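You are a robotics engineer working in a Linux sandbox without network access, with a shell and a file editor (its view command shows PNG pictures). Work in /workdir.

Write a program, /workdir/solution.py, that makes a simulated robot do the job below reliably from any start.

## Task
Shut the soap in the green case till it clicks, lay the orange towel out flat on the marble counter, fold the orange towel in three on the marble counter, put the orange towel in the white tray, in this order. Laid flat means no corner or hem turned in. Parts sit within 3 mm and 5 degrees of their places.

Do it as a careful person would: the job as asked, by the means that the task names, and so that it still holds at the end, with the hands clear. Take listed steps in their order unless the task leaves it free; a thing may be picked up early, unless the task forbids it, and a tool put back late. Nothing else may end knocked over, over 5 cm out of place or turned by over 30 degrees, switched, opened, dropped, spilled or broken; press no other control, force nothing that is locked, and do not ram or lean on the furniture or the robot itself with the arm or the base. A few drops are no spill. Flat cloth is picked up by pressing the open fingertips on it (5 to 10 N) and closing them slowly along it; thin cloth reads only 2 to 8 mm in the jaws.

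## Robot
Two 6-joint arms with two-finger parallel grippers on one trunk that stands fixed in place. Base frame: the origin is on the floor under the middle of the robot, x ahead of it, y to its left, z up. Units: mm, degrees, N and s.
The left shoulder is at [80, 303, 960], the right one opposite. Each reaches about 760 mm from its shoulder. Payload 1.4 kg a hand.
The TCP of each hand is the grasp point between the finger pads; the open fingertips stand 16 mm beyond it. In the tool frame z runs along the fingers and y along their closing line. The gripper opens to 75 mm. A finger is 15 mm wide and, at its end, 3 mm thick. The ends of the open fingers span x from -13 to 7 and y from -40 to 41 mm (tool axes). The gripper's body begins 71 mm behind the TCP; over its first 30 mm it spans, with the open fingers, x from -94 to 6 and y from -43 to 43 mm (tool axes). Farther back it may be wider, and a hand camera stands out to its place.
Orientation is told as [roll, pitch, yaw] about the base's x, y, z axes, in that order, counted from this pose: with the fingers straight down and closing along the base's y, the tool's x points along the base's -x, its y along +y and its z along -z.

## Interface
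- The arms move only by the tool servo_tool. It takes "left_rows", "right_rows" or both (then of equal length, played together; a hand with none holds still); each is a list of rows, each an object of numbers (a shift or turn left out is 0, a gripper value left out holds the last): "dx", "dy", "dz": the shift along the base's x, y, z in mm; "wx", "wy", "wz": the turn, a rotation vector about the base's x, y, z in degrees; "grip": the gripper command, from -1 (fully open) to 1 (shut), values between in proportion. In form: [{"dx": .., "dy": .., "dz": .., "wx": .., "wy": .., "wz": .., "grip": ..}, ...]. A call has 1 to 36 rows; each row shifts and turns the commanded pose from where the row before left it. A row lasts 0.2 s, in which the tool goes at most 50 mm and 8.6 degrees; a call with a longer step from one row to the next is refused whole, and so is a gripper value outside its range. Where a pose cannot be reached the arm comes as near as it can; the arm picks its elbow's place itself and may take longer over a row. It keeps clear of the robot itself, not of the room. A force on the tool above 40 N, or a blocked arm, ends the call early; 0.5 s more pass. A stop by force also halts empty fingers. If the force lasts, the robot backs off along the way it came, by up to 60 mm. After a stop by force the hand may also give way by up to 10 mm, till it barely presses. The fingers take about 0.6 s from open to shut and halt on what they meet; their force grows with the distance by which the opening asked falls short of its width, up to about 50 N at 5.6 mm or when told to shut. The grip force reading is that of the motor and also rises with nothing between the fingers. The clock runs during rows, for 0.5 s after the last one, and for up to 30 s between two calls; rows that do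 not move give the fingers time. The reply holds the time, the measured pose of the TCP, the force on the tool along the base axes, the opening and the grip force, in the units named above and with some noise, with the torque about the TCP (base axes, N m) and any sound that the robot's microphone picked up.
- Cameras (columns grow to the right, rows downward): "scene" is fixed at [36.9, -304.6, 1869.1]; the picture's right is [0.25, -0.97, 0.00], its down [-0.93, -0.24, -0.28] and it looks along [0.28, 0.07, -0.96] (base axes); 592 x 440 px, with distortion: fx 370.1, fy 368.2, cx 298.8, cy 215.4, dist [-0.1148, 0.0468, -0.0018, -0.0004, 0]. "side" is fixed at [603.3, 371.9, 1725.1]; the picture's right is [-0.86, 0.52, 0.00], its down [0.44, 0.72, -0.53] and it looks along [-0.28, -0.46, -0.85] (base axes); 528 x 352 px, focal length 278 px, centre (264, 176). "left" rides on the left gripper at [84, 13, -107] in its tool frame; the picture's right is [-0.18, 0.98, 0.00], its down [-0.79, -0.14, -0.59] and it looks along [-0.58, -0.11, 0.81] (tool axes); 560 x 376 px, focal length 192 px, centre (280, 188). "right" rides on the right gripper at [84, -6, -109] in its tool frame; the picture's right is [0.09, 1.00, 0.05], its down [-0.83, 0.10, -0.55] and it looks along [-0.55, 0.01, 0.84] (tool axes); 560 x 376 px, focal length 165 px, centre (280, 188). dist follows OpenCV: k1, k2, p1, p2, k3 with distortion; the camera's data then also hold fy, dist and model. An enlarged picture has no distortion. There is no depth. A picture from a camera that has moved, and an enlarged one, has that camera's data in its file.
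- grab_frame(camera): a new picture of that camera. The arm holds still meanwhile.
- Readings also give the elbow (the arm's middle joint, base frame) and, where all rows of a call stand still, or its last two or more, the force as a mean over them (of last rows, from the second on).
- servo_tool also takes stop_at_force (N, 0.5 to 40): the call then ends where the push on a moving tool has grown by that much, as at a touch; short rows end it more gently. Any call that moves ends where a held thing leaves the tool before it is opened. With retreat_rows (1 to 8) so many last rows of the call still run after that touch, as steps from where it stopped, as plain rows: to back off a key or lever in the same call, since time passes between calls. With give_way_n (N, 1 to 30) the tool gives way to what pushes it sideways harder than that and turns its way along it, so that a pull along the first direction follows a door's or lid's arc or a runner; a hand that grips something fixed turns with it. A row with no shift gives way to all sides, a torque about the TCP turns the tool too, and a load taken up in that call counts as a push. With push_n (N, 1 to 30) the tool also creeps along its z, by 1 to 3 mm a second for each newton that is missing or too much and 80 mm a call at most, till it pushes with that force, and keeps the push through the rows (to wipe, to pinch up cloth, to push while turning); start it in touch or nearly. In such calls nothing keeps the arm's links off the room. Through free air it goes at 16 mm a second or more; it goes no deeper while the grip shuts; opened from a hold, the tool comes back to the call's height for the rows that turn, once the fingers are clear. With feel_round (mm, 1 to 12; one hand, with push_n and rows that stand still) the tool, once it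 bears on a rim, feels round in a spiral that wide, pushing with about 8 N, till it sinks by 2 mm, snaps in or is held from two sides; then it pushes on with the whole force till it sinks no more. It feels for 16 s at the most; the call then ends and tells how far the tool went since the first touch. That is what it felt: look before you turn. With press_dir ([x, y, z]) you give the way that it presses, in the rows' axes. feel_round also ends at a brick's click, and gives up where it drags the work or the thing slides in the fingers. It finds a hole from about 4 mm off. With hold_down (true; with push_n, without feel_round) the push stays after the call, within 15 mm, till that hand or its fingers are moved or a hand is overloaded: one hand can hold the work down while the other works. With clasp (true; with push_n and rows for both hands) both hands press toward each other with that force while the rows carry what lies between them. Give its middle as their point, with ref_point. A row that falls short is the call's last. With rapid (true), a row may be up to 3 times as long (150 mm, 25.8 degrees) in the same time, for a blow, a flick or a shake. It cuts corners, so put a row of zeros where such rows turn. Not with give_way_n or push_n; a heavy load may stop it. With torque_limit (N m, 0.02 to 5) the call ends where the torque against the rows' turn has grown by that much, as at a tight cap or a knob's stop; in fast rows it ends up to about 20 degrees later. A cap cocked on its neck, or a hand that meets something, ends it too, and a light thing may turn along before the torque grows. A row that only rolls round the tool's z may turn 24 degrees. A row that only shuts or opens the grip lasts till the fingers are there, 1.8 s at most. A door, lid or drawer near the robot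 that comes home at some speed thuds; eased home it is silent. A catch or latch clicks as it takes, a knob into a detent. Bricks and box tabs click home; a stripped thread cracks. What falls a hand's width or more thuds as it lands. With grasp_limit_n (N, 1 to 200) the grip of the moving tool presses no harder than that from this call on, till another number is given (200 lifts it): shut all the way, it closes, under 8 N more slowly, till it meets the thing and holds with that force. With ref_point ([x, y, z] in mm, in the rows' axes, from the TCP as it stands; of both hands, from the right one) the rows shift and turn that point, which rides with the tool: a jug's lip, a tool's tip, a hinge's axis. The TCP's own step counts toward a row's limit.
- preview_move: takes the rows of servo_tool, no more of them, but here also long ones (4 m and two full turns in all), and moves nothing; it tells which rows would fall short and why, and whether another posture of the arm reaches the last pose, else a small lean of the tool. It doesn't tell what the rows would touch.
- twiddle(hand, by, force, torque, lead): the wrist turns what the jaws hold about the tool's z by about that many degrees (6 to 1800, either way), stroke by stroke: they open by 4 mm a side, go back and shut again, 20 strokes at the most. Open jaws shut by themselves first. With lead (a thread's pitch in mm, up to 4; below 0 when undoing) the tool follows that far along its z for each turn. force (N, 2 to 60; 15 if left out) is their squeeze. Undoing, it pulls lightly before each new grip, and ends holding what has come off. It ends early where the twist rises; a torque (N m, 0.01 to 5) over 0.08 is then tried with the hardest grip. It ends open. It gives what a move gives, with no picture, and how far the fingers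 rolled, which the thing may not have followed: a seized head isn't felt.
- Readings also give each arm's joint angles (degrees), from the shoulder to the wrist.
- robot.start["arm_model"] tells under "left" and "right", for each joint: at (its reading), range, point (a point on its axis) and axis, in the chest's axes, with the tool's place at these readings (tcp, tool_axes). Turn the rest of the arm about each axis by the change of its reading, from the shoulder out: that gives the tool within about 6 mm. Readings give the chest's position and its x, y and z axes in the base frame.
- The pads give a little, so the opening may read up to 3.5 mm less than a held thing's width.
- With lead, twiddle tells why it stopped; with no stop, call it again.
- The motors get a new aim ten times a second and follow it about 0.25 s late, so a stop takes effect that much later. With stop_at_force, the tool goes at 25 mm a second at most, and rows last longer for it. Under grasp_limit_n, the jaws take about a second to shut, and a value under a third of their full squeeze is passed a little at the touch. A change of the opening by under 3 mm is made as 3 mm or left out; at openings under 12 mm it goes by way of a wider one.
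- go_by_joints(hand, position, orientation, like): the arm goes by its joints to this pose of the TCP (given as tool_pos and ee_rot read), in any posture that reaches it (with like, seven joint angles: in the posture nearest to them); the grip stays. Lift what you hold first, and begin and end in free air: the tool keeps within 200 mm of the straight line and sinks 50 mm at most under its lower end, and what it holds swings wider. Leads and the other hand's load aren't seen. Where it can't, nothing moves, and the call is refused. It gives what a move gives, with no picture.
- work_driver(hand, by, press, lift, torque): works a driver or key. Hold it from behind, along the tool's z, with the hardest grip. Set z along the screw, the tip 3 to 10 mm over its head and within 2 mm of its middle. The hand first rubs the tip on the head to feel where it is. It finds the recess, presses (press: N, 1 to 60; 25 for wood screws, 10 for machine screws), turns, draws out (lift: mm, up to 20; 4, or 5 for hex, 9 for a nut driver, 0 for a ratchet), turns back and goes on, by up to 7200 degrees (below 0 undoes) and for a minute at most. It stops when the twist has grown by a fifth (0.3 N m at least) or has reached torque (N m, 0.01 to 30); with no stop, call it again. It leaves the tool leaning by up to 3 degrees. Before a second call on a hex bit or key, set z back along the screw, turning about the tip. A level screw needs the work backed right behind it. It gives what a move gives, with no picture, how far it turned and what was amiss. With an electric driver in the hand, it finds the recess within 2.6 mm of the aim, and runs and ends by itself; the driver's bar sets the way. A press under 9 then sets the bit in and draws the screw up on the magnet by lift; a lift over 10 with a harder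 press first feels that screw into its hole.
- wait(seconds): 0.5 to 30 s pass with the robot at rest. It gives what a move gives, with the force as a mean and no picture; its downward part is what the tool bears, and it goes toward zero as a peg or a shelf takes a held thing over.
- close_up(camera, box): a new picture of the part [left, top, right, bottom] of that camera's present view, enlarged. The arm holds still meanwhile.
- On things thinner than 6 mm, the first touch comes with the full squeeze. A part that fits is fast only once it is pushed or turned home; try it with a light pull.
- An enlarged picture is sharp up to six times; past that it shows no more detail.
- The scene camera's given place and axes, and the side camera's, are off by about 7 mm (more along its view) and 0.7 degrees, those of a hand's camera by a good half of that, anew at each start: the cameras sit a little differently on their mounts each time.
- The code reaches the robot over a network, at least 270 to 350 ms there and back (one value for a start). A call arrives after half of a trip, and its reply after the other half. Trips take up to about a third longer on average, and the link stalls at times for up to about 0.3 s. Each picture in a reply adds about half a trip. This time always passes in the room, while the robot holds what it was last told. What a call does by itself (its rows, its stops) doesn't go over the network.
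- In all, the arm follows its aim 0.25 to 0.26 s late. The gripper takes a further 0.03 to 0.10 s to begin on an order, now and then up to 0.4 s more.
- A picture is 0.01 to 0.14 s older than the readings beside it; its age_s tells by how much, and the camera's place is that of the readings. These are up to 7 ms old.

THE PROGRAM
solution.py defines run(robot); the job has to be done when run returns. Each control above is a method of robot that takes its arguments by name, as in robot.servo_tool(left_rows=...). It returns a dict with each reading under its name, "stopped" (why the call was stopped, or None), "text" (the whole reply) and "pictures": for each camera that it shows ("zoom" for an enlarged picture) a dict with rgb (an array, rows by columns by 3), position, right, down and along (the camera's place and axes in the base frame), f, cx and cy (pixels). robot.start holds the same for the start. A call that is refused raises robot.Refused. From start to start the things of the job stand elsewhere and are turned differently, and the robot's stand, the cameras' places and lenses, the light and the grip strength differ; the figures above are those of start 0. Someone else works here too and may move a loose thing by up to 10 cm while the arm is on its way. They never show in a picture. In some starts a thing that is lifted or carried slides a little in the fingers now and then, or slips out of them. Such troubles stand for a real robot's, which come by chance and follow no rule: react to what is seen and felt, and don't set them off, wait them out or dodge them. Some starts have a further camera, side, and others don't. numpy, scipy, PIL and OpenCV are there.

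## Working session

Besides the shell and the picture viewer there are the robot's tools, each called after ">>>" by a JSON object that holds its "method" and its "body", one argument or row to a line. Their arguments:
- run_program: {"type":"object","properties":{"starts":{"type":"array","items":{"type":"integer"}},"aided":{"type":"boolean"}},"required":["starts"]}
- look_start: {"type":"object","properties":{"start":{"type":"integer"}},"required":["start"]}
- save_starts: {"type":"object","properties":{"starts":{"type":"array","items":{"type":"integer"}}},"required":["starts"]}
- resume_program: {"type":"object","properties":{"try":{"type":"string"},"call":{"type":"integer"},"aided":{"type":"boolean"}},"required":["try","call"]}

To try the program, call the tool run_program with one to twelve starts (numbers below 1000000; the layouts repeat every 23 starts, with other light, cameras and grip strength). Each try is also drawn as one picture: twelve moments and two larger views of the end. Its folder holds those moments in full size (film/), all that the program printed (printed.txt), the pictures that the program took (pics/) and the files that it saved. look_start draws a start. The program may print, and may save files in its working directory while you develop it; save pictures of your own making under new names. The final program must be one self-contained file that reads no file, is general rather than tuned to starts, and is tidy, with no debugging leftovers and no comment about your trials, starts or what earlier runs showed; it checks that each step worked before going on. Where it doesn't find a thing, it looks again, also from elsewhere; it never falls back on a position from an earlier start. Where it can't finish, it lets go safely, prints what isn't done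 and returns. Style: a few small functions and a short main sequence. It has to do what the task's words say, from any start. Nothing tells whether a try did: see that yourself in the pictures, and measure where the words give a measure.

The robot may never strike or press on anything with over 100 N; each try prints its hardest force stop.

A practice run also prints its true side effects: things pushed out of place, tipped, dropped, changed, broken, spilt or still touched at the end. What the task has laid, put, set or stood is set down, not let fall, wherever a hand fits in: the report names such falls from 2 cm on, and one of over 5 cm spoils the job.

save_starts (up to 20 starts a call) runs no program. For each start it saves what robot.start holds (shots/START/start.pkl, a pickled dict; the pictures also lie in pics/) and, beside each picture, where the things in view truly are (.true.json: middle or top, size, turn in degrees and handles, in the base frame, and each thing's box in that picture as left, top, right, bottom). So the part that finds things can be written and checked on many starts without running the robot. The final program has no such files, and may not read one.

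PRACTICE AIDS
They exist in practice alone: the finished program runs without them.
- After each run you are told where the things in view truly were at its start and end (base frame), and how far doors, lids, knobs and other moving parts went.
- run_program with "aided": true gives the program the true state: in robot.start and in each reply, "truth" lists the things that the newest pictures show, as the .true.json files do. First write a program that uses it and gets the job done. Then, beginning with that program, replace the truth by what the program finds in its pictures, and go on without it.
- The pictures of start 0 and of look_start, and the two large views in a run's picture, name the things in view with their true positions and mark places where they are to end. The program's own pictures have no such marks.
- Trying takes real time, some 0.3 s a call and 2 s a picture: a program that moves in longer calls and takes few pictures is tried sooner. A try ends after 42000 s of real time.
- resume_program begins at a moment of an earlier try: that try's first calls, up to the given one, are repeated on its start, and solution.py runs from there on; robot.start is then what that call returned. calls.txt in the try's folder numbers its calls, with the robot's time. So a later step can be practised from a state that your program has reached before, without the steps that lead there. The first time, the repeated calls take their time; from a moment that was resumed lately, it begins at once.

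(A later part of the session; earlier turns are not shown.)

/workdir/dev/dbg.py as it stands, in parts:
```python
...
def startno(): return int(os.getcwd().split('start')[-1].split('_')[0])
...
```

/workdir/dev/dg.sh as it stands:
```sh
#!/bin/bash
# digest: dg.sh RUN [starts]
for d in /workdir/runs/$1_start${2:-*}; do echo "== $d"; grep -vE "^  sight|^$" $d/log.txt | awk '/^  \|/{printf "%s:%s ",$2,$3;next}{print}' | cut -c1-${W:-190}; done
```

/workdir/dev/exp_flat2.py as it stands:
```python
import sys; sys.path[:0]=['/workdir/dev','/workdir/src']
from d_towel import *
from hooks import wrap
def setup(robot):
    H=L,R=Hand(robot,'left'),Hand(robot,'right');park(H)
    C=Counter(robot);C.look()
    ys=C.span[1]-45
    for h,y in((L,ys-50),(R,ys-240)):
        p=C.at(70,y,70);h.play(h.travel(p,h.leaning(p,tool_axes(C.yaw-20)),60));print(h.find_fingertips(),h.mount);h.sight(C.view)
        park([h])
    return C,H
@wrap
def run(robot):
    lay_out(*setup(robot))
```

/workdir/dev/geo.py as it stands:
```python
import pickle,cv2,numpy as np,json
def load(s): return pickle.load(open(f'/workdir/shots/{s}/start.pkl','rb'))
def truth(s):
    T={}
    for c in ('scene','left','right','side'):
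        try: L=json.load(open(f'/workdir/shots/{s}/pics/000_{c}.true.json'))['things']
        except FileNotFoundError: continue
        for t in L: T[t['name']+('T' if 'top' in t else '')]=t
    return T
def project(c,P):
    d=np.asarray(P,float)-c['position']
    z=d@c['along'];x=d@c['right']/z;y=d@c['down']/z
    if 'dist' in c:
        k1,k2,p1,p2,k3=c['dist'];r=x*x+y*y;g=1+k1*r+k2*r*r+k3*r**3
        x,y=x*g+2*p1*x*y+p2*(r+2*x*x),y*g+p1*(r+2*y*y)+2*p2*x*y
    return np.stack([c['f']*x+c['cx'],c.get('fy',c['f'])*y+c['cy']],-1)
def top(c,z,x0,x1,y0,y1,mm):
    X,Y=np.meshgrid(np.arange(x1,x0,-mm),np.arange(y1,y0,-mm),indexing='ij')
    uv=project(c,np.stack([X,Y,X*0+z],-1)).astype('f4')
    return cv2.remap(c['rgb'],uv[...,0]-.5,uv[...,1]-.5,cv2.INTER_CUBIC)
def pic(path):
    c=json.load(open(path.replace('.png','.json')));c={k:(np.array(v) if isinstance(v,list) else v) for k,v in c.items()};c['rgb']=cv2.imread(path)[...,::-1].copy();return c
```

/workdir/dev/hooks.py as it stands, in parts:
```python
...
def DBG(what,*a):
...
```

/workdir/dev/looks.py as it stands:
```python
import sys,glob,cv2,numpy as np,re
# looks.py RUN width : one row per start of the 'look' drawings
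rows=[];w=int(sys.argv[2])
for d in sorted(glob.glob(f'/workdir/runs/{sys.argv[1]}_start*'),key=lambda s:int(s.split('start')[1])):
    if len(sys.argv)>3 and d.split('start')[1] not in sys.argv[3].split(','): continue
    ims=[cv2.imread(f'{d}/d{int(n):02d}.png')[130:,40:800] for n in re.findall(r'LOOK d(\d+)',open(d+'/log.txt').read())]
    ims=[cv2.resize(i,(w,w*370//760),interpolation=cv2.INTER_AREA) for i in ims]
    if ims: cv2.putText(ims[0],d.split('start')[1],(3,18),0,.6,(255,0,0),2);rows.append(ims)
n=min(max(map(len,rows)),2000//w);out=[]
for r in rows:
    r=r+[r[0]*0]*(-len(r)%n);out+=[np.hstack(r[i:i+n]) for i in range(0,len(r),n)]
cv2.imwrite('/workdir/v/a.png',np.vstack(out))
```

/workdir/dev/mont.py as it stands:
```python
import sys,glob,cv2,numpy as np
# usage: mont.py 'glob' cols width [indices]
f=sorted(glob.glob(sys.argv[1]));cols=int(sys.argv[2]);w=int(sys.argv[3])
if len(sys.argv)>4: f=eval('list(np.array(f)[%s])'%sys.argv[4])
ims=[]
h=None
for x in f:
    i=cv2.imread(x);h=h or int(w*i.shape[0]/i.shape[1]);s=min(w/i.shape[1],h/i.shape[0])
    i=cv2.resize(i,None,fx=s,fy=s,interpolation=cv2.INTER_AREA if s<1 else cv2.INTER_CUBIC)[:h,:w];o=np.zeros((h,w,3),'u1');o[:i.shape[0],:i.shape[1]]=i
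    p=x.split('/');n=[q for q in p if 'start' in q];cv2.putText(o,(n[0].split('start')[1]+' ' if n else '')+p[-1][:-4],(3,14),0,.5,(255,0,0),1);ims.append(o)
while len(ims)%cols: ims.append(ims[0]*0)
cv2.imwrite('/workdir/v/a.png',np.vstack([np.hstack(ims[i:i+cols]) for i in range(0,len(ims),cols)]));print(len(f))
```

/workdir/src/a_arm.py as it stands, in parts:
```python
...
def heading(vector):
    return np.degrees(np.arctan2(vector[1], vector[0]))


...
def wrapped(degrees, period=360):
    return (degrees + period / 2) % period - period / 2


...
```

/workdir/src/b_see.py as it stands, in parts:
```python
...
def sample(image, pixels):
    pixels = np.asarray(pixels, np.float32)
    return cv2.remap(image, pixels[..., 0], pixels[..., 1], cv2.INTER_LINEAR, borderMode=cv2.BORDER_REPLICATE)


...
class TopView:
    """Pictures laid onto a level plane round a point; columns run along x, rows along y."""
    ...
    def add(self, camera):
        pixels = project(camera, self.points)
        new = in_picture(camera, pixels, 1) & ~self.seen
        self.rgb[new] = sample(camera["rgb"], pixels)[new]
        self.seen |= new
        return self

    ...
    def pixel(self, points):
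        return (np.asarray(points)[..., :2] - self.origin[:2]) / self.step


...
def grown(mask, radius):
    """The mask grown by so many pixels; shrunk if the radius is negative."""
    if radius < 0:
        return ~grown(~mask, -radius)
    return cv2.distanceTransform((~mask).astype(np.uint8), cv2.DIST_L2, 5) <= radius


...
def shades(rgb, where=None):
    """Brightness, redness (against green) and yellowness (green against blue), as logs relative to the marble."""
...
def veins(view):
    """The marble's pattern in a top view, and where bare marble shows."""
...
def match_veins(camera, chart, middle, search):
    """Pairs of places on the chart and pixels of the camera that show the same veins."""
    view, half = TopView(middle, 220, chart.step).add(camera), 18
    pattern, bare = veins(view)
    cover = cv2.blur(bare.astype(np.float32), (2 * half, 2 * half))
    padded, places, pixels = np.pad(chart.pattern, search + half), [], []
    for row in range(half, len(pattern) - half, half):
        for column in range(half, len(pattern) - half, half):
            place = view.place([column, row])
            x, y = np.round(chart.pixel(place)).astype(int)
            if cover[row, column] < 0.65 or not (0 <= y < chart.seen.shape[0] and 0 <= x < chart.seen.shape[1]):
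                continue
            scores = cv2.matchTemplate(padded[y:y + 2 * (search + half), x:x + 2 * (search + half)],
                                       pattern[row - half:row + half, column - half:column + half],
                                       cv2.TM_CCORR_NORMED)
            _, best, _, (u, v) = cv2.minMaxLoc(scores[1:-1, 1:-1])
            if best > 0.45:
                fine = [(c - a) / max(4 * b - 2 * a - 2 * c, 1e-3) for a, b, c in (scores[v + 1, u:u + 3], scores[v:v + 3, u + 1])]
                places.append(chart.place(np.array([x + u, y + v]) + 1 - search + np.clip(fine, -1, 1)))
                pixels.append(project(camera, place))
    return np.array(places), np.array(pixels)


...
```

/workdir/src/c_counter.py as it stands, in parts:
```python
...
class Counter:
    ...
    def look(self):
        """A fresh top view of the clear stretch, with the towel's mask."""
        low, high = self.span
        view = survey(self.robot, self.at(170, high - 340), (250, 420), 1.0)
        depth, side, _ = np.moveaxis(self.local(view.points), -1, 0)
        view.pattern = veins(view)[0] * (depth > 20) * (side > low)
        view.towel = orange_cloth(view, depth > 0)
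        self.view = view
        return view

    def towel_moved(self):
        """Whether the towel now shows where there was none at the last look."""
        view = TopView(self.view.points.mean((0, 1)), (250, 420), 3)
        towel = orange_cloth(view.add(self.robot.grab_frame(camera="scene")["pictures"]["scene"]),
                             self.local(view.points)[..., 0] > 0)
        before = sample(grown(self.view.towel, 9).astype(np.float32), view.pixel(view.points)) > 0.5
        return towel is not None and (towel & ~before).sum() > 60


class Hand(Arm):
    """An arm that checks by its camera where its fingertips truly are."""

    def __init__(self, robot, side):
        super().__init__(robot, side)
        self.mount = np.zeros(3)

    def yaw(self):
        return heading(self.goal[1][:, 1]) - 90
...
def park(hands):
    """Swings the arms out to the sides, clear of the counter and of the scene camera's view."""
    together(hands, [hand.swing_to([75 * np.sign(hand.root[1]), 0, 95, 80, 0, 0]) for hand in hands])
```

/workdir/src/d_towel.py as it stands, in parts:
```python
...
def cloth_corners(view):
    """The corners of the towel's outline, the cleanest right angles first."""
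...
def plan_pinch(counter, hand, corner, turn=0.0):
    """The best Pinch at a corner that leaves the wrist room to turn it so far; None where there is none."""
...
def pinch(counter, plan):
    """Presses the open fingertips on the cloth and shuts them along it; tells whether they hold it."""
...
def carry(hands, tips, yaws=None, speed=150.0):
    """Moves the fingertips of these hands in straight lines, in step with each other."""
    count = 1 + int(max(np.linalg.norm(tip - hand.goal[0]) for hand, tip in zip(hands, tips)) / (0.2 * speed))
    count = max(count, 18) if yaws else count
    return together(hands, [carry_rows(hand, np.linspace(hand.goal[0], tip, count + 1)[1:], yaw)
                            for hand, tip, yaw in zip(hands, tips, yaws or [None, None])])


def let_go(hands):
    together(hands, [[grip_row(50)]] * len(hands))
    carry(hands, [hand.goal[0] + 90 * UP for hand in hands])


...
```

View /workdir/v/a.png

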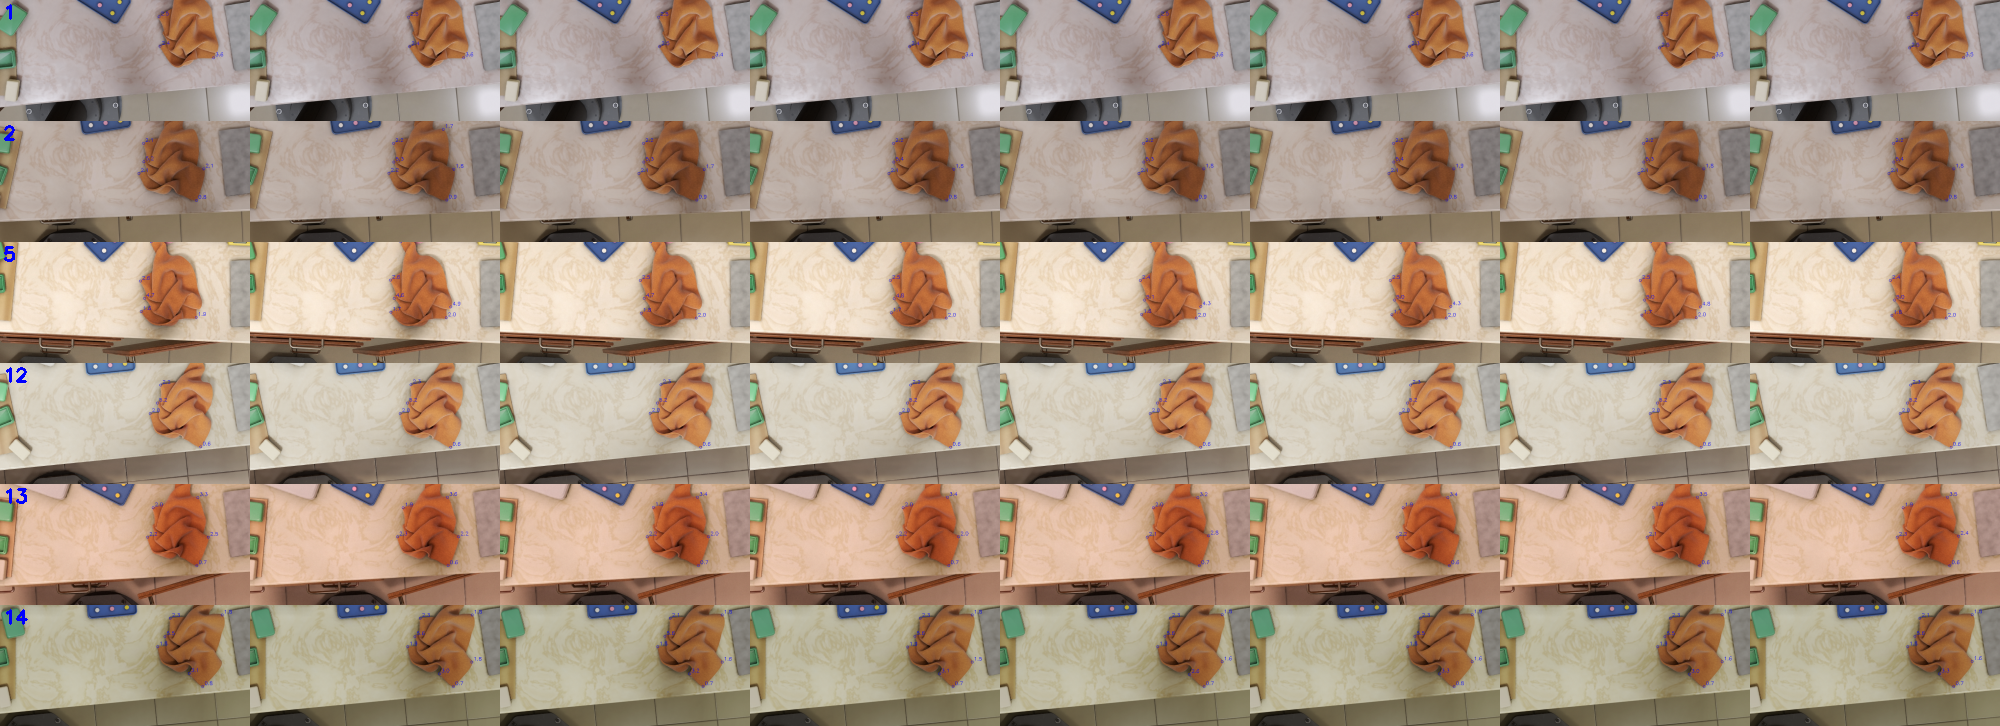

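```bash
cd /workdir && python - <<'E'
c=open('src/c_counter.py').read()
i=c.index('    def towel_moved');j=c.index('class Hand')
c=c[:i]+'''    def towel_moved(self):
        """Whether the towel now shows where the marble was bare at the last look."""
        view = TopView(self.view.points[self.view.towel].mean(0), (200, 320), 3)
        view.add(self.robot.grab_frame(camera="scene")["pictures"]["scene"])
        bare = sample(grown(self.view.bare, -6).astype(np.float32), view.pixel(view.points)) > 0.5
        _, red, yellow = shades(view.rgb, bare)
        return grown(bare & (red > 0.25) & (yellow > 0.1), -1).sum() > 30


'''+c[j:]
c=c.replace('''        view.pattern = veins(view)[0] * (depth > 20) * (side > low)
''','''        pattern, bare = veins(view)
        view.pattern, view.bare = pattern * (depth > 20) * (side > low), bare & (depth > 20)
''')
open('src/c_counter.py','w').write(c)
E
```

```text
(no output)
```

>>> {"method": "run_program", "body": {
  "starts": [2,12],
  "aided": true
}}

```text
start 2: the program ran to its end; ended at 343 s after 189 calls; force stops 0; side effects: wash towel on the floor; picture: runs/024_start2/film.png
truly, at the start (base frame, mm): green soap case middle [408.0, 227.0, 780.0], turned -20.0 degrees; small soap cake middle [329.0, 234.0, 781.0], turned -12.0 degrees; soap case lid middle [497.0, 213.0, 780.0], turned -7.0 degrees; orange towel middle [452.0, -304.0, 783.0], its own corners [[411.0, -213.0, 767.0], [531.0, -300.0, 767.0], [613.0, -312.0, 772.0], [331.0, -389.0, 767.0]], 36% lying open; marble counter top [416.0, 264.0, 765.0], turned -87.0 degrees; white tray top [418.0, 451.0, 768.0], turned 3.0 degrees; white tray middle [418.0, 451.0, 777.0], turned 3.0 degrees; tablet middle [571.0,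 -156.0, 771.0], turned 10.0 degrees; soap board middle [426.0, 216.0, 767.0], turned -11.0 degrees; tablet counting tray middle [583.0, -108.0, 769.0], turned -80.0 degrees; tablet middle [603.0, -105.0, 771.0], turned 10.0 degrees; tablet middle [610.0, -149.0, 771.0], turned 10.0 degrees; blue face flannel middle [567.0, 662.0, 770.0], its own corners [[542.0, 572.0, 767.0], [543.0, 573.0, 773.0], [520.0, 739.0, 773.0], [516.0, 739.0, 767.0]], 56% lying open; medicine cup middle [594.0, -257.0, 785.0], turned 3.0 degrees; top tablet drawer middle [393.0, 478.0, 582.0], slid to 42.6 (shut 0.0, open 380.0); comb middle [623.0, 479.0, 767.0], turned -89.0 degrees
truly, at the end (base frame, mm): green soap case middle [408.0, 227.0, 780.0], turned -20.0 degrees; small soap cake middle [329.0, 234.0, 781.0], turned -12.0 degrees; soap case lid middle [497.0, 213.0, 780.0], turned -7.0 degrees; orange towel middle [210.0, 35.0, 52.0], its own corners [[228.0, -73.0, 53.0], [174.0, 166.0, 2.0], [295.0, -27.0, 2.0], [241.0, 36.0, 53.0]], 30% lying open; marble counter top [416.0, 264.0, 765.0], turned -87.0 degrees; white tray top [418.0, 451.0, 768.0], turned 3.0 degrees; white tray middle [418.0, 451.0, 777.0], turned 3.0 degrees; grey face flannel middle [452.0, -520.0, 770.0], its own corners [[557.0, -553.0, 767.0], [556.0, -552.0, 773.0], [360.0, -573.0, 773.0], [360.0, -577.0, 767.0]], 55% lying open
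truly, parts that move: top tablet drawer slides from 0 (shut) to 380 (open) mm: 42.6 at the start, 42.6 to 42.6 on the way, 42.6 at the end; top hearing drawer slides from 0 (shut) to 380 (open) mm: 0 at the start, 0 to 0 on the way, 0 at the end; crusher lever turns from 0 (shut) to 80 (open) degrees: 80 at the start, 80 to 80 on the way, 80 at the end; sunday lid turns from 0 (shut) to 115 (open) degrees: -0 at the start, -0 to -0 on the way, -0 at the end; monday lid turns from 0 (shut) to 115 (open) degrees: -0 at the start, -0 to -0 on the way, -0 at the end; wednesday lid turns from 0 (shut) to 115 (open) degrees: -0 at the start, -0 to -0 on the way, -0 at the end; thursday lid turns from 0 (shut) to 115 (open) degrees: -0 at the start, -0 to -0 on the way, -0 at the end; water thermometer power button slides from 0 (shut) to 3 (open) mm: -0 at the start, -0 to -0 on the way, -0 at the end
[0.36, 0.47, 0.49, 0.53, 0.47]  AttributeError("'NoneType' object has no attribute 'astype'")

start 12: the program ran to its end; ended at 140 s after 77 calls; force stops 0; side effects: wash towel on the floor; picture: runs/024_start12/film.png
truly, at the start (base frame, mm): green soap case middle [498.0, 165.0, 771.0], turned 22.0 degrees; small soap cake middle [404.0, 101.0, 773.0], turned 138.0 degrees; soap case lid middle [584.0, 182.0, 772.0], turned -10.0 degrees; orange towel middle [536.0, -387.0, 775.0], its own corners [[513.0, -293.0, 759.0], [616.0, -400.0, 759.0], [688.0, -434.0, 764.0], [409.0, -447.0, 760.0]], 33% lying open; marble counter top [498.0, 184.0, 756.0], turned -84.0 degrees; white tray top [499.0, 364.0, 760.0], turned 7.0 degrees; white tray middle [499.0, 364.0, 769.0], turned 7.0 degrees; soap board middle [507.0, 176.0, 759.0],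 turned 11.0 degrees; tablet counting tray middle [681.0, -170.0, 761.0], turned -84.0 degrees
truly, at the end (base frame, mm): green soap case middle [498.0, 165.0, 771.0], turned 22.0 degrees; small soap cake middle [404.0, 101.0, 773.0], turned 138.0 degrees; soap case lid middle [584.0, 182.0, 772.0], turned -10.0 degrees; orange towel middle [337.0, -249.0, 3.0], its own corners [[373.0, -392.0, -6.0], [248.0, -96.0, -5.0], [387.0, -95.0, 4.0], [415.0, -290.0, -4.0]], 44% lying open; marble counter top [498.0, 184.0, 756.0], turned -84.0 degrees; white tray top [499.0, 364.0, 760.0], turned 7.0 degrees
truly, parts that move: top hearing drawer slides from 0 (shut) to 380 (open) mm: 0 at the start, 0 to 0 on the way, 0 at the end; crusher lever turns from 0 (shut) to 80 (open) degrees: 80 at the start, 80 to 80 on the way, 80 at the end; sunday lid turns from 0 (shut) to 115 (open) degrees: -0 at the start, -0 to -0 on the way, -0 at the end; monday lid turns from 0 (shut) to 115 (open) degrees: -0 at the start, -0 to -0 on the way, -0 at the end; tuesday lid turns from 0 (shut) to 115 (open) degrees: -0 at the start, -0 to -0 on the way, -0 at the end; wednesday lid turns from 0 (shut) to 115 (open) degrees: -0 at the start, -0 to -0 on the way, -0 at the end; thursday lid turns from 0 (shut) to 115 (open) degrees: -0 at the start, -0 to -0 on the way, -0 at the end; main top cupboard door turns from 0 (shut) to 100 (open) degrees: 0 at the start, 0 to 0 on the way, 0 at the end
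[0.33, 0.42]  AttributeError("'NoneType' object has no attribute 'astype'")
```

```bash
cd /workdir && dev/dg.sh 024 && python dev/looks.py 024 480
```

```text
== /workdir/runs/024_start12
True [0.3 5.9 8.8]
True [ 0.  -2.9 -2.7]
LOOK d1 32289 0.33 812.0 [[128, -290, -6], [220, -406, -6], [289, -447, -1], [10, -433, -5]]
  pinch right at [  47. -422.] yaw 7 lean 0 err [-0.4  0.9  7.3] 7.0 c3 38 w 4.2
LOOK d3 41421 0.42 793.0 [[145, -69, -6], [30, -252, -2], [153, -142, -6], [117, 96, -6]]
  pinch left at [121.  48.] yaw 63 lean 0 err [-0.3 -2.2  7.1] 6.5 c3 49 w 6.1
  pinch right at [  67. -250.] yaw -4 lean 0 err [ 2.3  0.5 11.2] 8.9 c1 37 w 7.3
242:-1 260:-1 278:-2 296:-1 314:5 332:11 350:22 Traceback (most recent call last):
  File "/workdir/dev/hooks.py", line 23, in run
    try: fn(robot)
         ~~^^^^^^^
  File "solution.py", line 14, in run
    lay_out(*setup(robot))
    ~~~~~~~^^^^^^^^^^^^^^^
  File "/workdir/src/d_towel.py", line 209, in lay_out
    corners = cloth_corners(counter.look())
  File "/workdir/src/d_towel.py", line 13, in cloth_corners
    edge = ndimage.gaussian_filter1d(outline(view.towel), 1.0, axis=0, mode="wrap")
                                     ~~~~~~~^^^^^^^^^^^^
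  File "/workdir/src/b_see.py", line 91, in outline
    contours, _ = cv2.findContours(mask.astype(np.uint8), cv2.RETR_EXTERNAL, cv2.CHAIN_APPROX_NONE)
                                   ^^^^^^^^^^^
AttributeError: 'NoneType' object has no attribute 'astype'
== /workdir/runs/024_start2
True [-7.6  2.5  3.3]
True [-2.8 -4.2 -2.9]
LOOK d1 35107 0.36 821.0 [[131, -206, 2], [247, -298, 2], [328, -314, 7], [43, -378, 2]]
  no sight 10
  pinch right at [  73. -363.] yaw 21 lean 0 err [ 0.1 -0.6  7.6] 9.3 c3 33 w 4.2
LOOK d3 45680 0.47 796.0 [[124, -38, 2], [41, -213, 7], [197, -138, 2], [113, 142, 2]]
  pinch left at [118. 103.] yaw 12 lean 0 err [-0.4 -0.4  8.4] 9.2 c3 40 w 7.8
  pinch right at [  73. -206.] yaw 16 lean 0 err [-1.   0.7 11.4] 11.7 c1 33 w 5.7
252:0 270:1 288:-2 306:0 324:4 342:11 360:22 LOOK d7 44827 0.49 806.0 [[134, 43, 17], [28, -289, 10], [157, -176, 3], [0, 102, -92]]
  pinch left at [12. 57.] yaw -48 lean 0 err [-1.2  0.   6.5] 6.9 c3 47 w 5.7
  pinch right at [ 114. -171.] yaw 8 lean 0 err [-1.4  0.9  7.9] 6.7 c2 44 w 4.4
190:-1 208:-1 226:-2 244:-2 262:0 280:-2 298:-1 316:-2 334:0 352:6 370:14 LOOK d11 51800 0.53 801.0 [[252, 64, 16], [27, -206, 17], [259, -265, 7], [123, 84, 11]]
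  pinch left at [159.  78.] yaw -24 lean 0 err [ 1.3 -1.3  7. ] 5.7 c3 37 w 5.5
  pinch right at [ 238. -237.] yaw -66 lean 0 err [ 0.6 -1.   6.9] 7.1 c2 36 w 5.5
264:-1 282:-1 300:-2 318:-1 336:2 354:11 372:25 stopped:  ["left hand out of reach, approached as far as the arm can: row 1 (row 1: the arm can't take that pose from this posture; short by 0
LOOK d15 45937 0.47 806.0 [[139, -17, 2], [46, -167, 5], [249, -257, 2], [189, 125, 25]]
  pinch left at [203.  97.] yaw 18 lean 0 err [-8.  10.5 10.6] 12.5 c3 32 w 4.4
  pinch right at [  83. -155.] yaw 35 lean 0 err [-3.2 -1.4  7.5] 11.5 c1 39 w 5.7
219:-15 237:-18 255:-17 273:-17 291:-16 309:-17 327:-15 345:-15 363:-12 381:-9 399:-6 417:-2 Traceback (most recent call last):
  File "/workdir/dev/hooks.py", line 23, in run
    try: fn(robot)
         ~~^^^^^^^
  File "solution.py", line 14, in run
    lay_out(*setup(robot))
    ~~~~~~~^^^^^^^^^^^^^^^
  File "/workdir/src/d_towel.py", line 209, in lay_out
    corners = cloth_corners(counter.look())
  File "/workdir/src/d_towel.py", line 13, in cloth_corners
    edge = ndimage.gaussian_filter1d(outline(view.towel), 1.0, axis=0, mode="wrap")
                                     ~~~~~~~^^^^^^^^^^^^
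  File "/workdir/src/b_see.py", line 91, in outline
    contours, _ = cv2.findContours(mask.astype(np.uint8), cv2.RETR_EXTERNAL, cv2.CHAIN_APPROX_NONE)
                                   ^^^^^^^^^^^
AttributeError: 'NoneType' object has no attribute 'astype'
```

View /workdir/v/a.png

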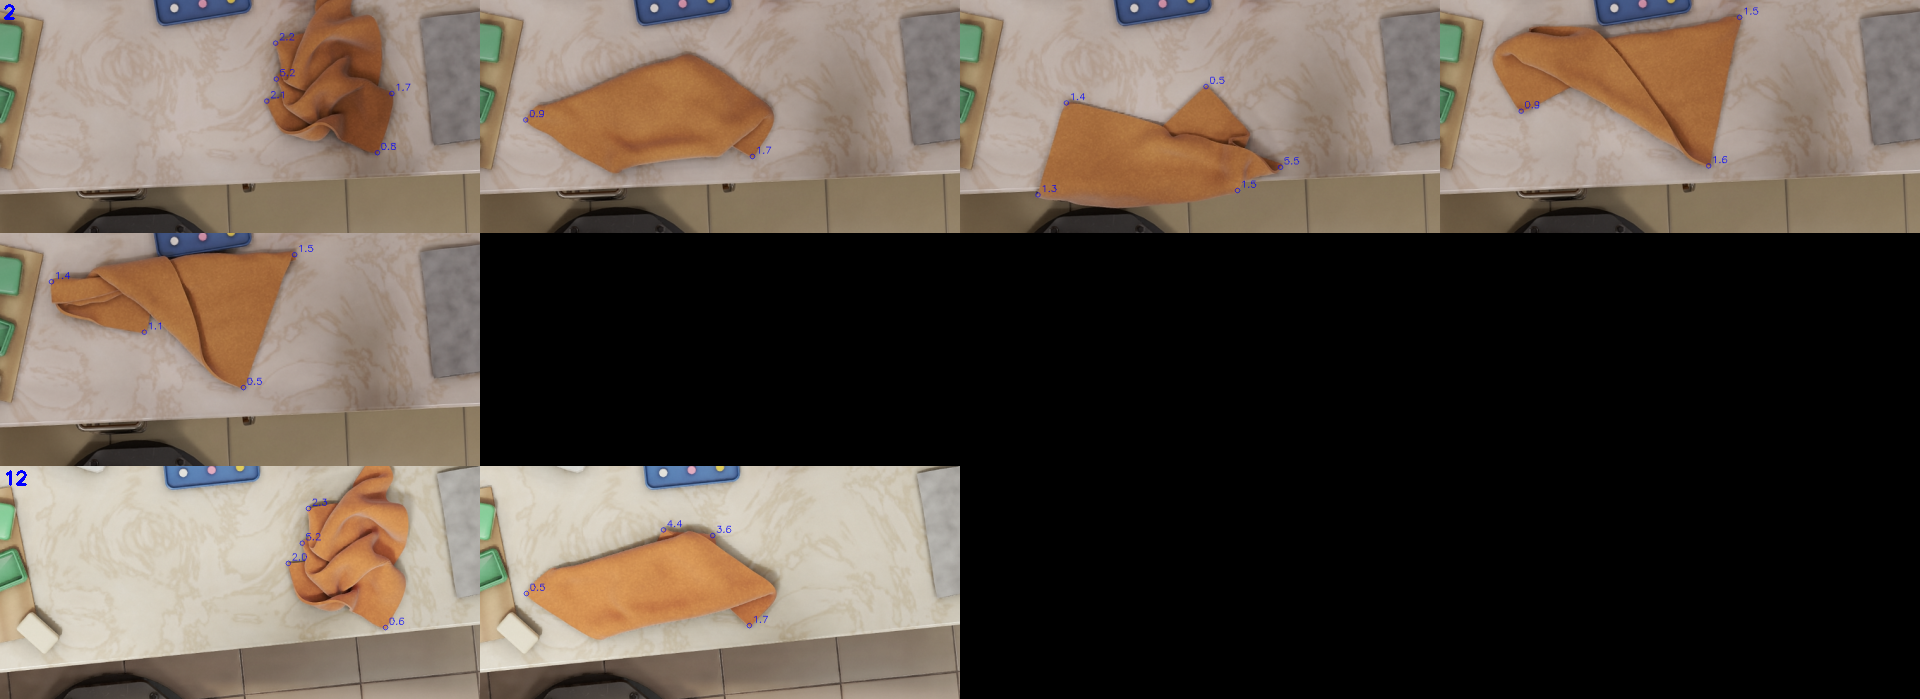

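```bash
cd /workdir && python dev/mont.py 'runs/024_start2/d*.png' 4 480 '[5,7,8,9,11,12,13,17]'
```

```text
8
```

View /workdir/v/a.png

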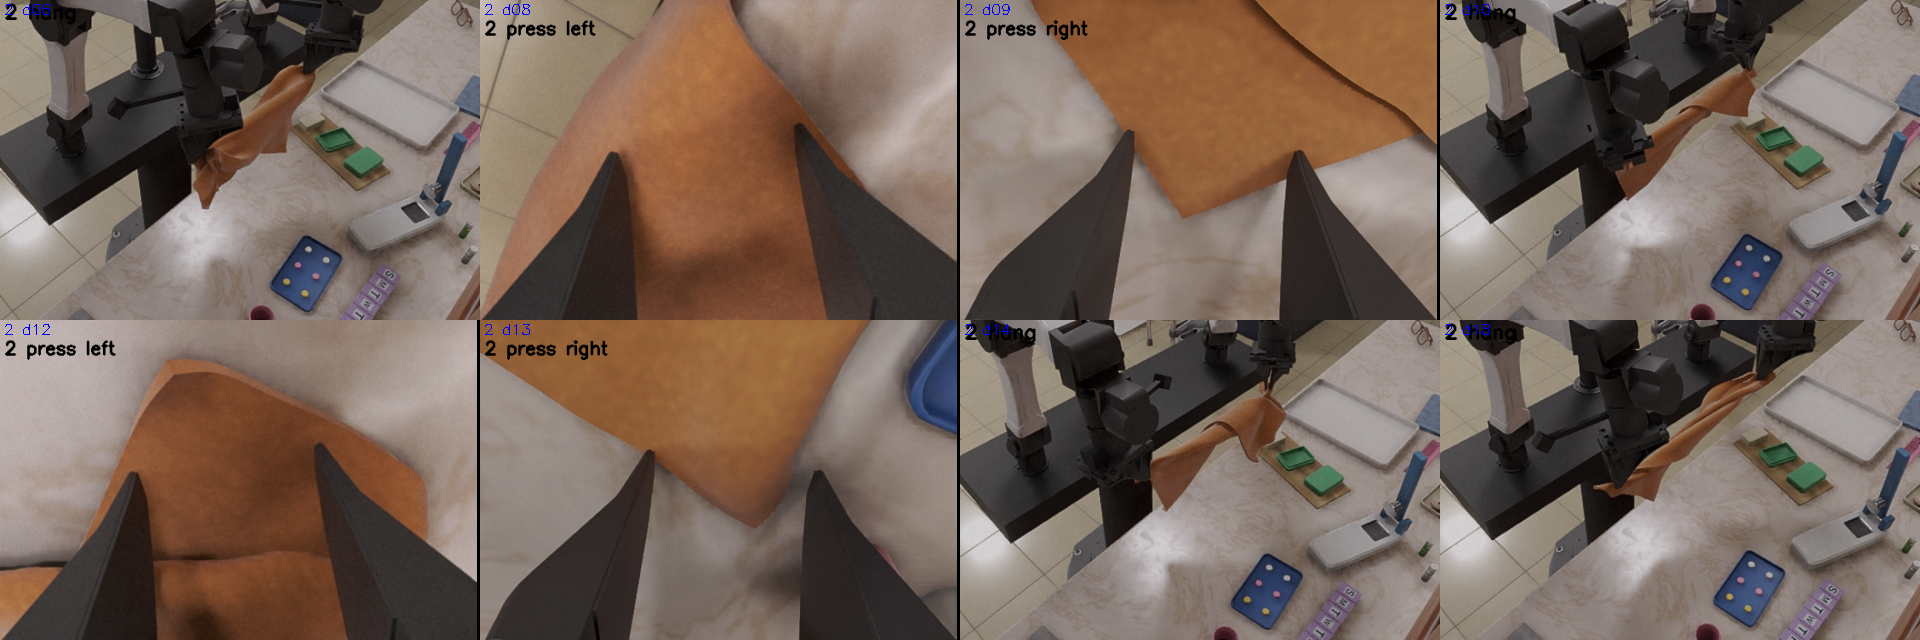

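```bash
cd /workdir && cat > solution.py <<'E'
import sys; sys.path[:0]=['/workdir/dev','/workdir/src']
from exp_flat2 import *
import dbg
@wrap
def run(robot):
    C,H=setup(robot);R=H[1];high=C.span[1]
    for it in range(4):
        park(H);cs=cloth_corners(C.look());DBG('look',C,cs)
        if it==3: break
        want=[0,180,90][(it+dbg.startno())%3]
        opts=[]
        for c in cs:
            for k in(-360,0,360):
                turn=wrapped(C.yaw+want-c.inward)+k
                p=plan_pinch(C,R,c,turn+heading(c.place-R.root))
                if p: opts.append((c.flaw+.6*p.flaw,p,turn))
        _,p,turn=min(opts,key=lambda o:o[0])
        d={0:180,180:60,90:120}[want]
        way=[C.at(d,high-560,450),C.at(d,high-450,370),C.at(d,high-150,45),C.at(d,high-65,20)]
        print('want',want,'yaw',round(p.yaw),round(p.yaw+turn))
        if pinch(C,p) and carry([R],[p.tip+150*UP]) and carry([R],way[:1],[p.yaw+turn]):
            DBG('snap','hang %d'%want,C.at(d,high-560,250))
            carry([R],way[1:2]);carry([R],way[2:3]);carry([R],way[3:],[p.yaw+turn+{0:-90,180:90,90:0}[want]])
        let_go([R])
E
```

```text
(no output)
```

>>> {"method": "run_program", "body": {
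  "starts": [2,12,13],
  "aided": true
}}

```text
start 2: the program ran to its end; ended at 174 s after 83 calls; force stops 0; side effects: none; picture: runs/025_start2/film.png
truly, at the start (base frame, mm): green soap case middle [408.0, 227.0, 780.0], turned -20.0 degrees; small soap cake middle [329.0, 234.0, 781.0], turned -12.0 degrees; soap case lid middle [497.0, 213.0, 780.0], turned -7.0 degrees; orange towel middle [452.0, -304.0, 783.0], its own corners [[411.0, -213.0, 767.0], [531.0, -300.0, 767.0], [613.0, -312.0, 772.0], [331.0, -389.0, 767.0]], 36% lying open; marble counter top [416.0, 264.0, 765.0], turned -87.0 degrees; white tray top [418.0, 451.0, 768.0], turned 3.0 degrees; white tray middle [418.0, 451.0, 777.0], turned 3.0 degrees; tablet middle [571.0, -156.0, 771.0], turned 10.0 degrees; soap board middle [426.0, 216.0, 767.0], turned -11.0 degrees; tablet counting tray middle [583.0, -108.0, 769.0], turned -80.0 degrees; tablet middle [603.0, -105.0, 771.0], turned 10.0 degrees; tablet middle [610.0, -149.0, 771.0], turned 10.0 degrees; blue face flannel middle [567.0, 662.0, 770.0], its own corners [[542.0, 572.0, 767.0], [543.0, 573.0, 773.0], [520.0, 739.0, 773.0], [516.0, 739.0, 767.0]], 56% lying open; medicine cup middle [594.0, -257.0, 785.0], turned 3.0 degrees; top tablet drawer middle [393.0, 478.0, 582.0], slid to 42.6 (shut 0.0, open 380.0); comb middle [623.0, 479.0, 767.0], turned -89.0 degrees
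truly, at the end (base frame, mm): green soap case middle [408.0, 227.0, 780.0], turned -20.0 degrees; small soap cake middle [329.0, 234.0, 781.0], turned -12.0 degrees; soap case lid middle [497.0, 213.0, 780.0], turned -7.0 degrees; orange towel middle [347.0, -65.0, 773.0], its own corners [[413.0, -249.0, 767.0], [403.0, 35.0, 768.0], [287.0, -1.0, 775.0], [344.0, -256.0, 767.0]], 53% lying open; marble counter top [416.0, 264.0, 765.0], turned -87.0 degrees; white tray top [418.0, 451.0, 768.0], turned 3.0 degrees; white tray middle [418.0, 451.0, 777.0], turned 3.0 degrees; grey face flannel middle [452.0, -520.0, 770.0], its own corners [[557.0, -553.0, 767.0], [556.0, -552.0, 773.0], [360.0, -573.0, 773.0], [360.0, -577.0, 767.0]], 55% lying open
truly, parts that move: top tablet drawer slides from 0 (shut) to 380 (open) mm: 42.6 at the start, 42.6 to 42.6 on the way, 42.6 at the end; top hearing drawer slides from 0 (shut) to 380 (open) mm: 0 at the start, 0 to 0 on the way, 0 at the end; crusher lever turns from 0 (shut) to 80 (open) degrees: 80 at the start, 80 to 80 on the way, 80 at the end; sunday lid turns from 0 (shut) to 115 (open) degrees: -0 at the start, -0 to -0 on the way, -0 at the end; monday lid turns from 0 (shut) to 115 (open) degrees: -0 at the start, -0 to -0 on the way, -0 at the end; wednesday lid turns from 0 (shut) to 115 (open) degrees: -0 at the start, -0 to -0 on the way, -0 at the end; thursday lid turns from 0 (shut) to 115 (open) degrees: -0 at the start, -0 to -0 on the way, -0 at the end; water thermometer power button slides from 0 (shut) to 3 (open) mm: -0 at the start, -0 to -0 on the way, -0 at the end
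[0.36, 0.41, 0.41, 0.53]

start 12: the program ran to its end; ended at 131 s after 65 calls; force stops 0; side effects: wash towel on the floor; picture: runs/025_start12/film.png
truly, at the start (base frame, mm): green soap case middle [498.0, 165.0, 771.0], turned 22.0 degrees; small soap cake middle [404.0, 101.0, 773.0], turned 138.0 degrees; soap case lid middle [584.0, 182.0, 772.0], turned -10.0 degrees; orange towel middle [536.0, -387.0, 775.0], its own corners [[513.0, -293.0, 759.0], [616.0, -400.0, 759.0], [688.0, -434.0, 764.0], [409.0, -447.0, 760.0]], 33% lying open; marble counter top [498.0, 184.0, 756.0], turned -84.0 degrees; white tray top [499.0, 364.0, 760.0], turned 7.0 degrees; white tray middle [499.0, 364.0, 769.0], turned 7.0 degrees; soap board middle [507.0, 176.0, 759.0], turned 11.0 degrees; tablet counting tray middle [681.0, -170.0, 761.0], turned -84.0 degrees
truly, at the end (base frame, mm): green soap case middle [498.0, 165.0, 771.0], turned 22.0 degrees; small soap cake middle [404.0, 102.0, 773.0], turned 135.0 degrees; soap case lid middle [584.0, 182.0, 772.0], turned -10.0 degrees; orange towel middle [314.0, 4.0, 18.0], its own corners [[306.0, -4.0, -6.0], [324.0, -107.0, -6.0], [255.0, -92.0, -6.0], [248.0, 76.0, -5.0]], 22% lying open; marble counter top [498.0, 184.0, 756.0], turned -84.0 degrees; white tray top [499.0, 364.0, 760.0], turned 7.0 degrees
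truly, parts that move: top hearing drawer slides from 0 (shut) to 380 (open) mm: 0 at the start, 0 to 0 on the way, 0 at the end; crusher lever turns from 0 (shut) to 80 (open) degrees: 80 at the start, 80 to 80 on the way, 80 at the end; sunday lid turns from 0 (shut) to 115 (open) degrees: -0 at the start, -0 to -0 on the way, -0 at the end; monday lid turns from 0 (shut) to 115 (open) degrees: -0 at the start, -0 to -0 on the way, -0 at the end; tuesday lid turns from 0 (shut) to 115 (open) degrees: -0 at the start, -0 to -0 on the way, -0 at the end; wednesday lid turns from 0 (shut) to 115 (open) degrees: -0 at the start, -0 to -0 on the way, -0 at the end; thursday lid turns from 0 (shut) to 115 (open) degrees: -0 at the start, -0 to -0 on the way, -0 at the end; main top cupboard door turns from 0 (shut) to 100 (open) degrees: 0 at the start, 0 to 0 on the way, 0 at the end
[0.33, 0.44]  AttributeError("'NoneType' object has no attribute 'astype'")

start 13: the program ran to its end; ended at 81 s after 39 calls; force stops 0; side effects: wash towel on the floor; picture: runs/025_start13/film.png
truly, at the start (base frame, mm): green soap case middle [385.0, 215.0, 773.0], turned -7.0 degrees; small soap cake middle [307.0, 197.0, 775.0], turned -96.0 degrees; soap case lid middle [485.0, 198.0, 774.0], turned 173.0 degrees; orange towel middle [443.0, -338.0, 776.0], its own corners [[409.0, -248.0, 761.0], [522.0, -342.0, 761.0], [605.0, -348.0, 766.0], [321.0, -403.0, 762.0]], 33% lying open; marble counter top [415.0, 237.0, 758.0], turned -86.0 degrees; white tray top [417.0, 397.0, 762.0], turned 0.0 degrees; white tray middle [417.0, 397.0, 770.0], turned 0.0 degrees; tablet counting tray middle [574.0, -128.0, 763.0], turned -117.0 degrees; soap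 board middle [408.0, 211.0, 761.0], turned -5.0 degrees; medicine cup middle [595.0, -283.0, 778.0], turned 4.0 degrees; blue face flannel middle [564.0, 636.0, 763.0], its own corners [[539.0, 546.0, 761.0], [540.0, 547.0, 766.0], [516.0, 713.0, 766.0], [513.0, 712.0, 761.0]], 56% lying open; tablet crusher middle [586.0, 91.0, 791.0], turned -19.0 degrees; crusher lever middle [610.0, 161.0, 902.0], turned to 80.0 degrees (shut 0.0, open 80.0); comb middle [627.0, 414.0, 760.0], turned -90.0 degrees; medicine cup middle [665.0, -279.0, 778.0], turned 4.0 degrees; top tablet drawer middle [434.0, 453.0, 576.0], slid to 0.0 (shut 0.0, open 380.0)
truly, at the end (base frame, mm): green soap case middle [385.0, 215.0, 773.0], turned -7.0 degrees; small soap cake middle [307.0, 197.0, 775.0], turned -96.0 degrees; soap case lid middle [485.0, 198.0, 774.0], turned 173.0 degrees; orange towel middle [170.0, -36.0, 59.0], its own corners [[130.0, -203.0, 57.0], [211.0, 162.0, 47.0], [202.0, 62.0, 63.0], [185.0, -168.0, -2.0]], 36% lying open; marble counter top [415.0, 237.0, 758.0], turned -86.0 degrees; white tray top [417.0, 397.0, 762.0], turned 0.0 degrees; grey face flannel middle [455.0, -547.0, 763.0], its own corners [[561.0, -579.0, 761.0], [560.0, -578.0, 766.0], [363.0, -601.0, 766.0], [363.0, -604.0, 761.0]], 55% lying open; white tray middle [417.0, 397.0, 770.0], turned 0.0 degrees
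truly, parts that move: crusher lever turns from 0 (shut) to 80 (open) degrees: 80 at the start, 80 to 80 on the way, 80 at the end; top tablet drawer slides from 0 (shut) to 380 (open) mm: 0 at the start, 0 to 0 on the way, 0 at the end; top hearing drawer slides from 0 (shut) to 380 (open) mm: 25.4 at the start, 25.4 to 25.4 on the way, 25.4 at the end; sunday lid turns from 0 (shut) to 115 (open) degrees: -0 at the start, -0 to -0 on the way, -0 at the end; monday lid turns from 0 (shut) to 115 (open) degrees: -0 at the start, -0 to -0 on the way, -0 at the end; tuesday lid turns from 0 (shut) to 115 (open) degrees: -0 at the start, -0 to -0 on the way, -0 at the end; wednesday lid turns from 0 (shut) to 115 (open) degrees: -0 at the start, -0 to -0 on the way, -0 at the end; water thermometer power button slides from 0 (shut) to 3 (open) mm: -0 at the start, -0 to -0 on the way, -0 at the end
[0.33]  AttributeError("'NoneType' object has no attribute 'astype'")
```

```bash
cd /workdir && dev/dg.sh 025 && python dev/looks.py 025 480
```

```text
== /workdir/runs/025_start12
True [1.  5.7 8.8]
True [ 0.  -3.  -2.8]
LOOK d1 32294 0.33 812.0 [[128, -290, -6], [220, -406, -6], [289, -447, -1], [10, -433, -5]]
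want 0 yaw 7 -6
  pinch right at [  47. -422.] yaw 7 lean 0 err [0.2 0.5 7.4] 7.4 c3 38 w 6.2
LOOK d4 42079 0.44 787.0 [[135, -123, 0], [218, -239, -6], [166, -297, -5], [160, 84, 7]]
want 180 yaw -109 27
  pinch right at [ 199. -268.] yaw -109 lean 0 err [ 1.5  0.5 12.4] 5.4 c1 34 w 8.5
Traceback (most recent call last):
  File "/workdir/dev/hooks.py", line 23, in run
    try: fn(robot)
         ~~^^^^^^^
  File "solution.py", line 8, in run
    park(H);cs=cloth_corners(C.look());DBG('look',C,cs)
               ~~~~~~~~~~~~~^^^^^^^^^^
  File "/workdir/src/d_towel.py", line 13, in cloth_corners
    edge = ndimage.gaussian_filter1d(outline(view.towel), 1.0, axis=0, mode="wrap")
                                     ~~~~~~~^^^^^^^^^^^^
  File "/workdir/src/b_see.py", line 91, in outline
    contours, _ = cv2.findContours(mask.astype(np.uint8), cv2.RETR_EXTERNAL, cv2.CHAIN_APPROX_NONE)
                                   ^^^^^^^^^^^
AttributeError: 'NoneType' object has no attribute 'astype'
== /workdir/runs/025_start13
True [-5.  -0.   8.3]
True [-5.9  0.2 -0.2]
LOOK d1 32084 0.33 812.0 [[109, -239, -3], [216, -340, -3], [299, -351, 0], [12, -388, -2]]
want 180 yaw -130 36
  no sight None
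  pinch right at [  73. -379.] yaw -130 lean 0 err [-0.3 -1.9  3.5] 8.0 c3 62 w 4.3
Traceback (most recent call last):
  File "/workdir/dev/hooks.py", line 23, in run
    try: fn(robot)
         ~~^^^^^^^
  File "solution.py", line 8, in run
    park(H);cs=cloth_corners(C.look());DBG('look',C,cs)
               ~~~~~~~~~~~~~^^^^^^^^^^
  File "/workdir/src/d_towel.py", line 13, in cloth_corners
    edge = ndimage.gaussian_filter1d(outline(view.towel), 1.0, axis=0, mode="wrap")
                                     ~~~~~~~^^^^^^^^^^^^
  File "/workdir/src/b_see.py", line 91, in outline
    contours, _ = cv2.findContours(mask.astype(np.uint8), cv2.RETR_EXTERNAL, cv2.CHAIN_APPROX_NONE)
                                   ^^^^^^^^^^^
AttributeError: 'NoneType' object has no attribute 'astype'
== /workdir/runs/025_start2
True [-7.5  2.9  3.6]
True [-2.6 -4.  -2.8]
LOOK d1 35106 0.36 821.0 [[131, -206, 2], [247, -298, 2], [328, -314, 7], [43, -378, 2]]
want 90 yaw 31 96
  no sight None
  pinch right at [  74. -366.] yaw 31 lean 0 err [ 1.6 -0.3  7.5] 8.5 c3 33 w 5.2
LOOK d4 39871 0.41 794.0 [[177, -70, 12], [116, -229, 2], [153, -211, 16], [145, 159, 24]]
want 0 yaw 65 -96
  pinch right at [ 166. -165.] yaw 65 lean 0 err [-0.1  0.7 12.9] 9.1 c2 48 stopped: stopped in row 3 (right hand): the held thing left the tool; the commanded  []
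w 15.9
LOOK d7 40013 0.41 794.0 [[185, -78, 16], [131, -238, 2], [164, -214, 24], [145, 150, 25]]
want 180 yaw -15 -1
  pinch right at [ 182. -177.] yaw -15 lean 0 err [2.5 1.7 9.2] 8.2 c2 42 w 5.5
LOOK d10 50872 0.53 797.0 [[131, -242, 2], [135, 42, 3], [17, 11, 10], [62, -245, 2]]
```

View /workdir/v/a.png

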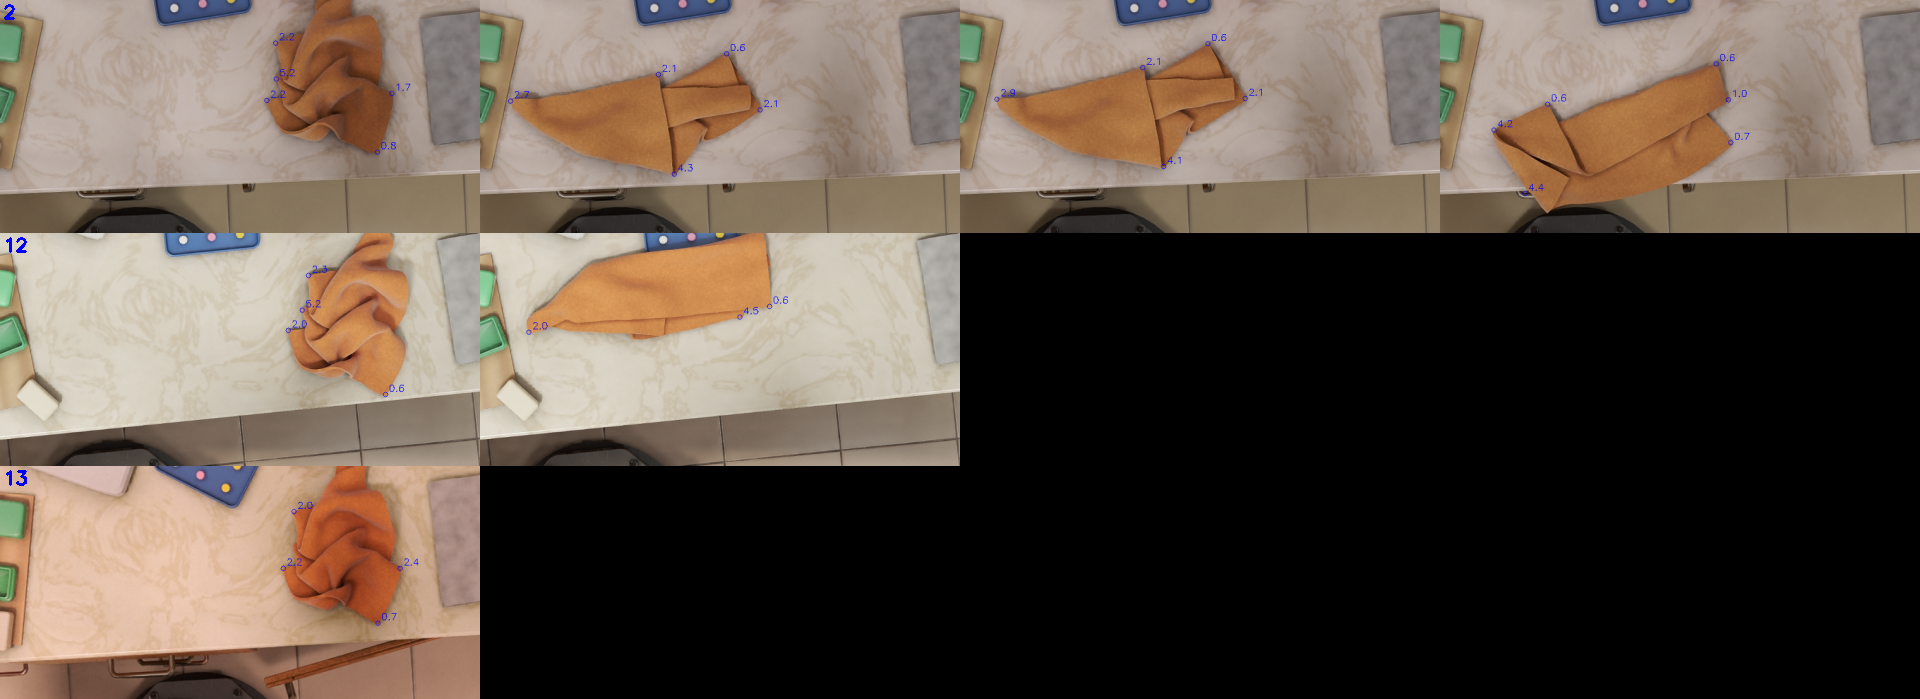

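```bash
cd /workdir && mkdir -p /tmp/m && rm -f /tmp/m/* && cp runs/025_start2/d03.png /tmp/m/a.png && cp runs/025_start2/d09.png /tmp/m/b.png && cp runs/025_start12/d03.png /tmp/m/c.png && cp runs/025_start12/d06.png /tmp/m/d.png && cp runs/025_start13/d03.png /tmp/m/e.png && ls runs/025_start12/film && python dev/mont.py '/tmp/m/*.png' 3 520
```

```text
00_0s.png
01_12s.png
02_24s.png
03_32s.png
04_40s.png
05_61s.png
06_73s.png
07_84s.png
08_93s.png
09_105s.png
10_117s.png
11_131s.png
5
```

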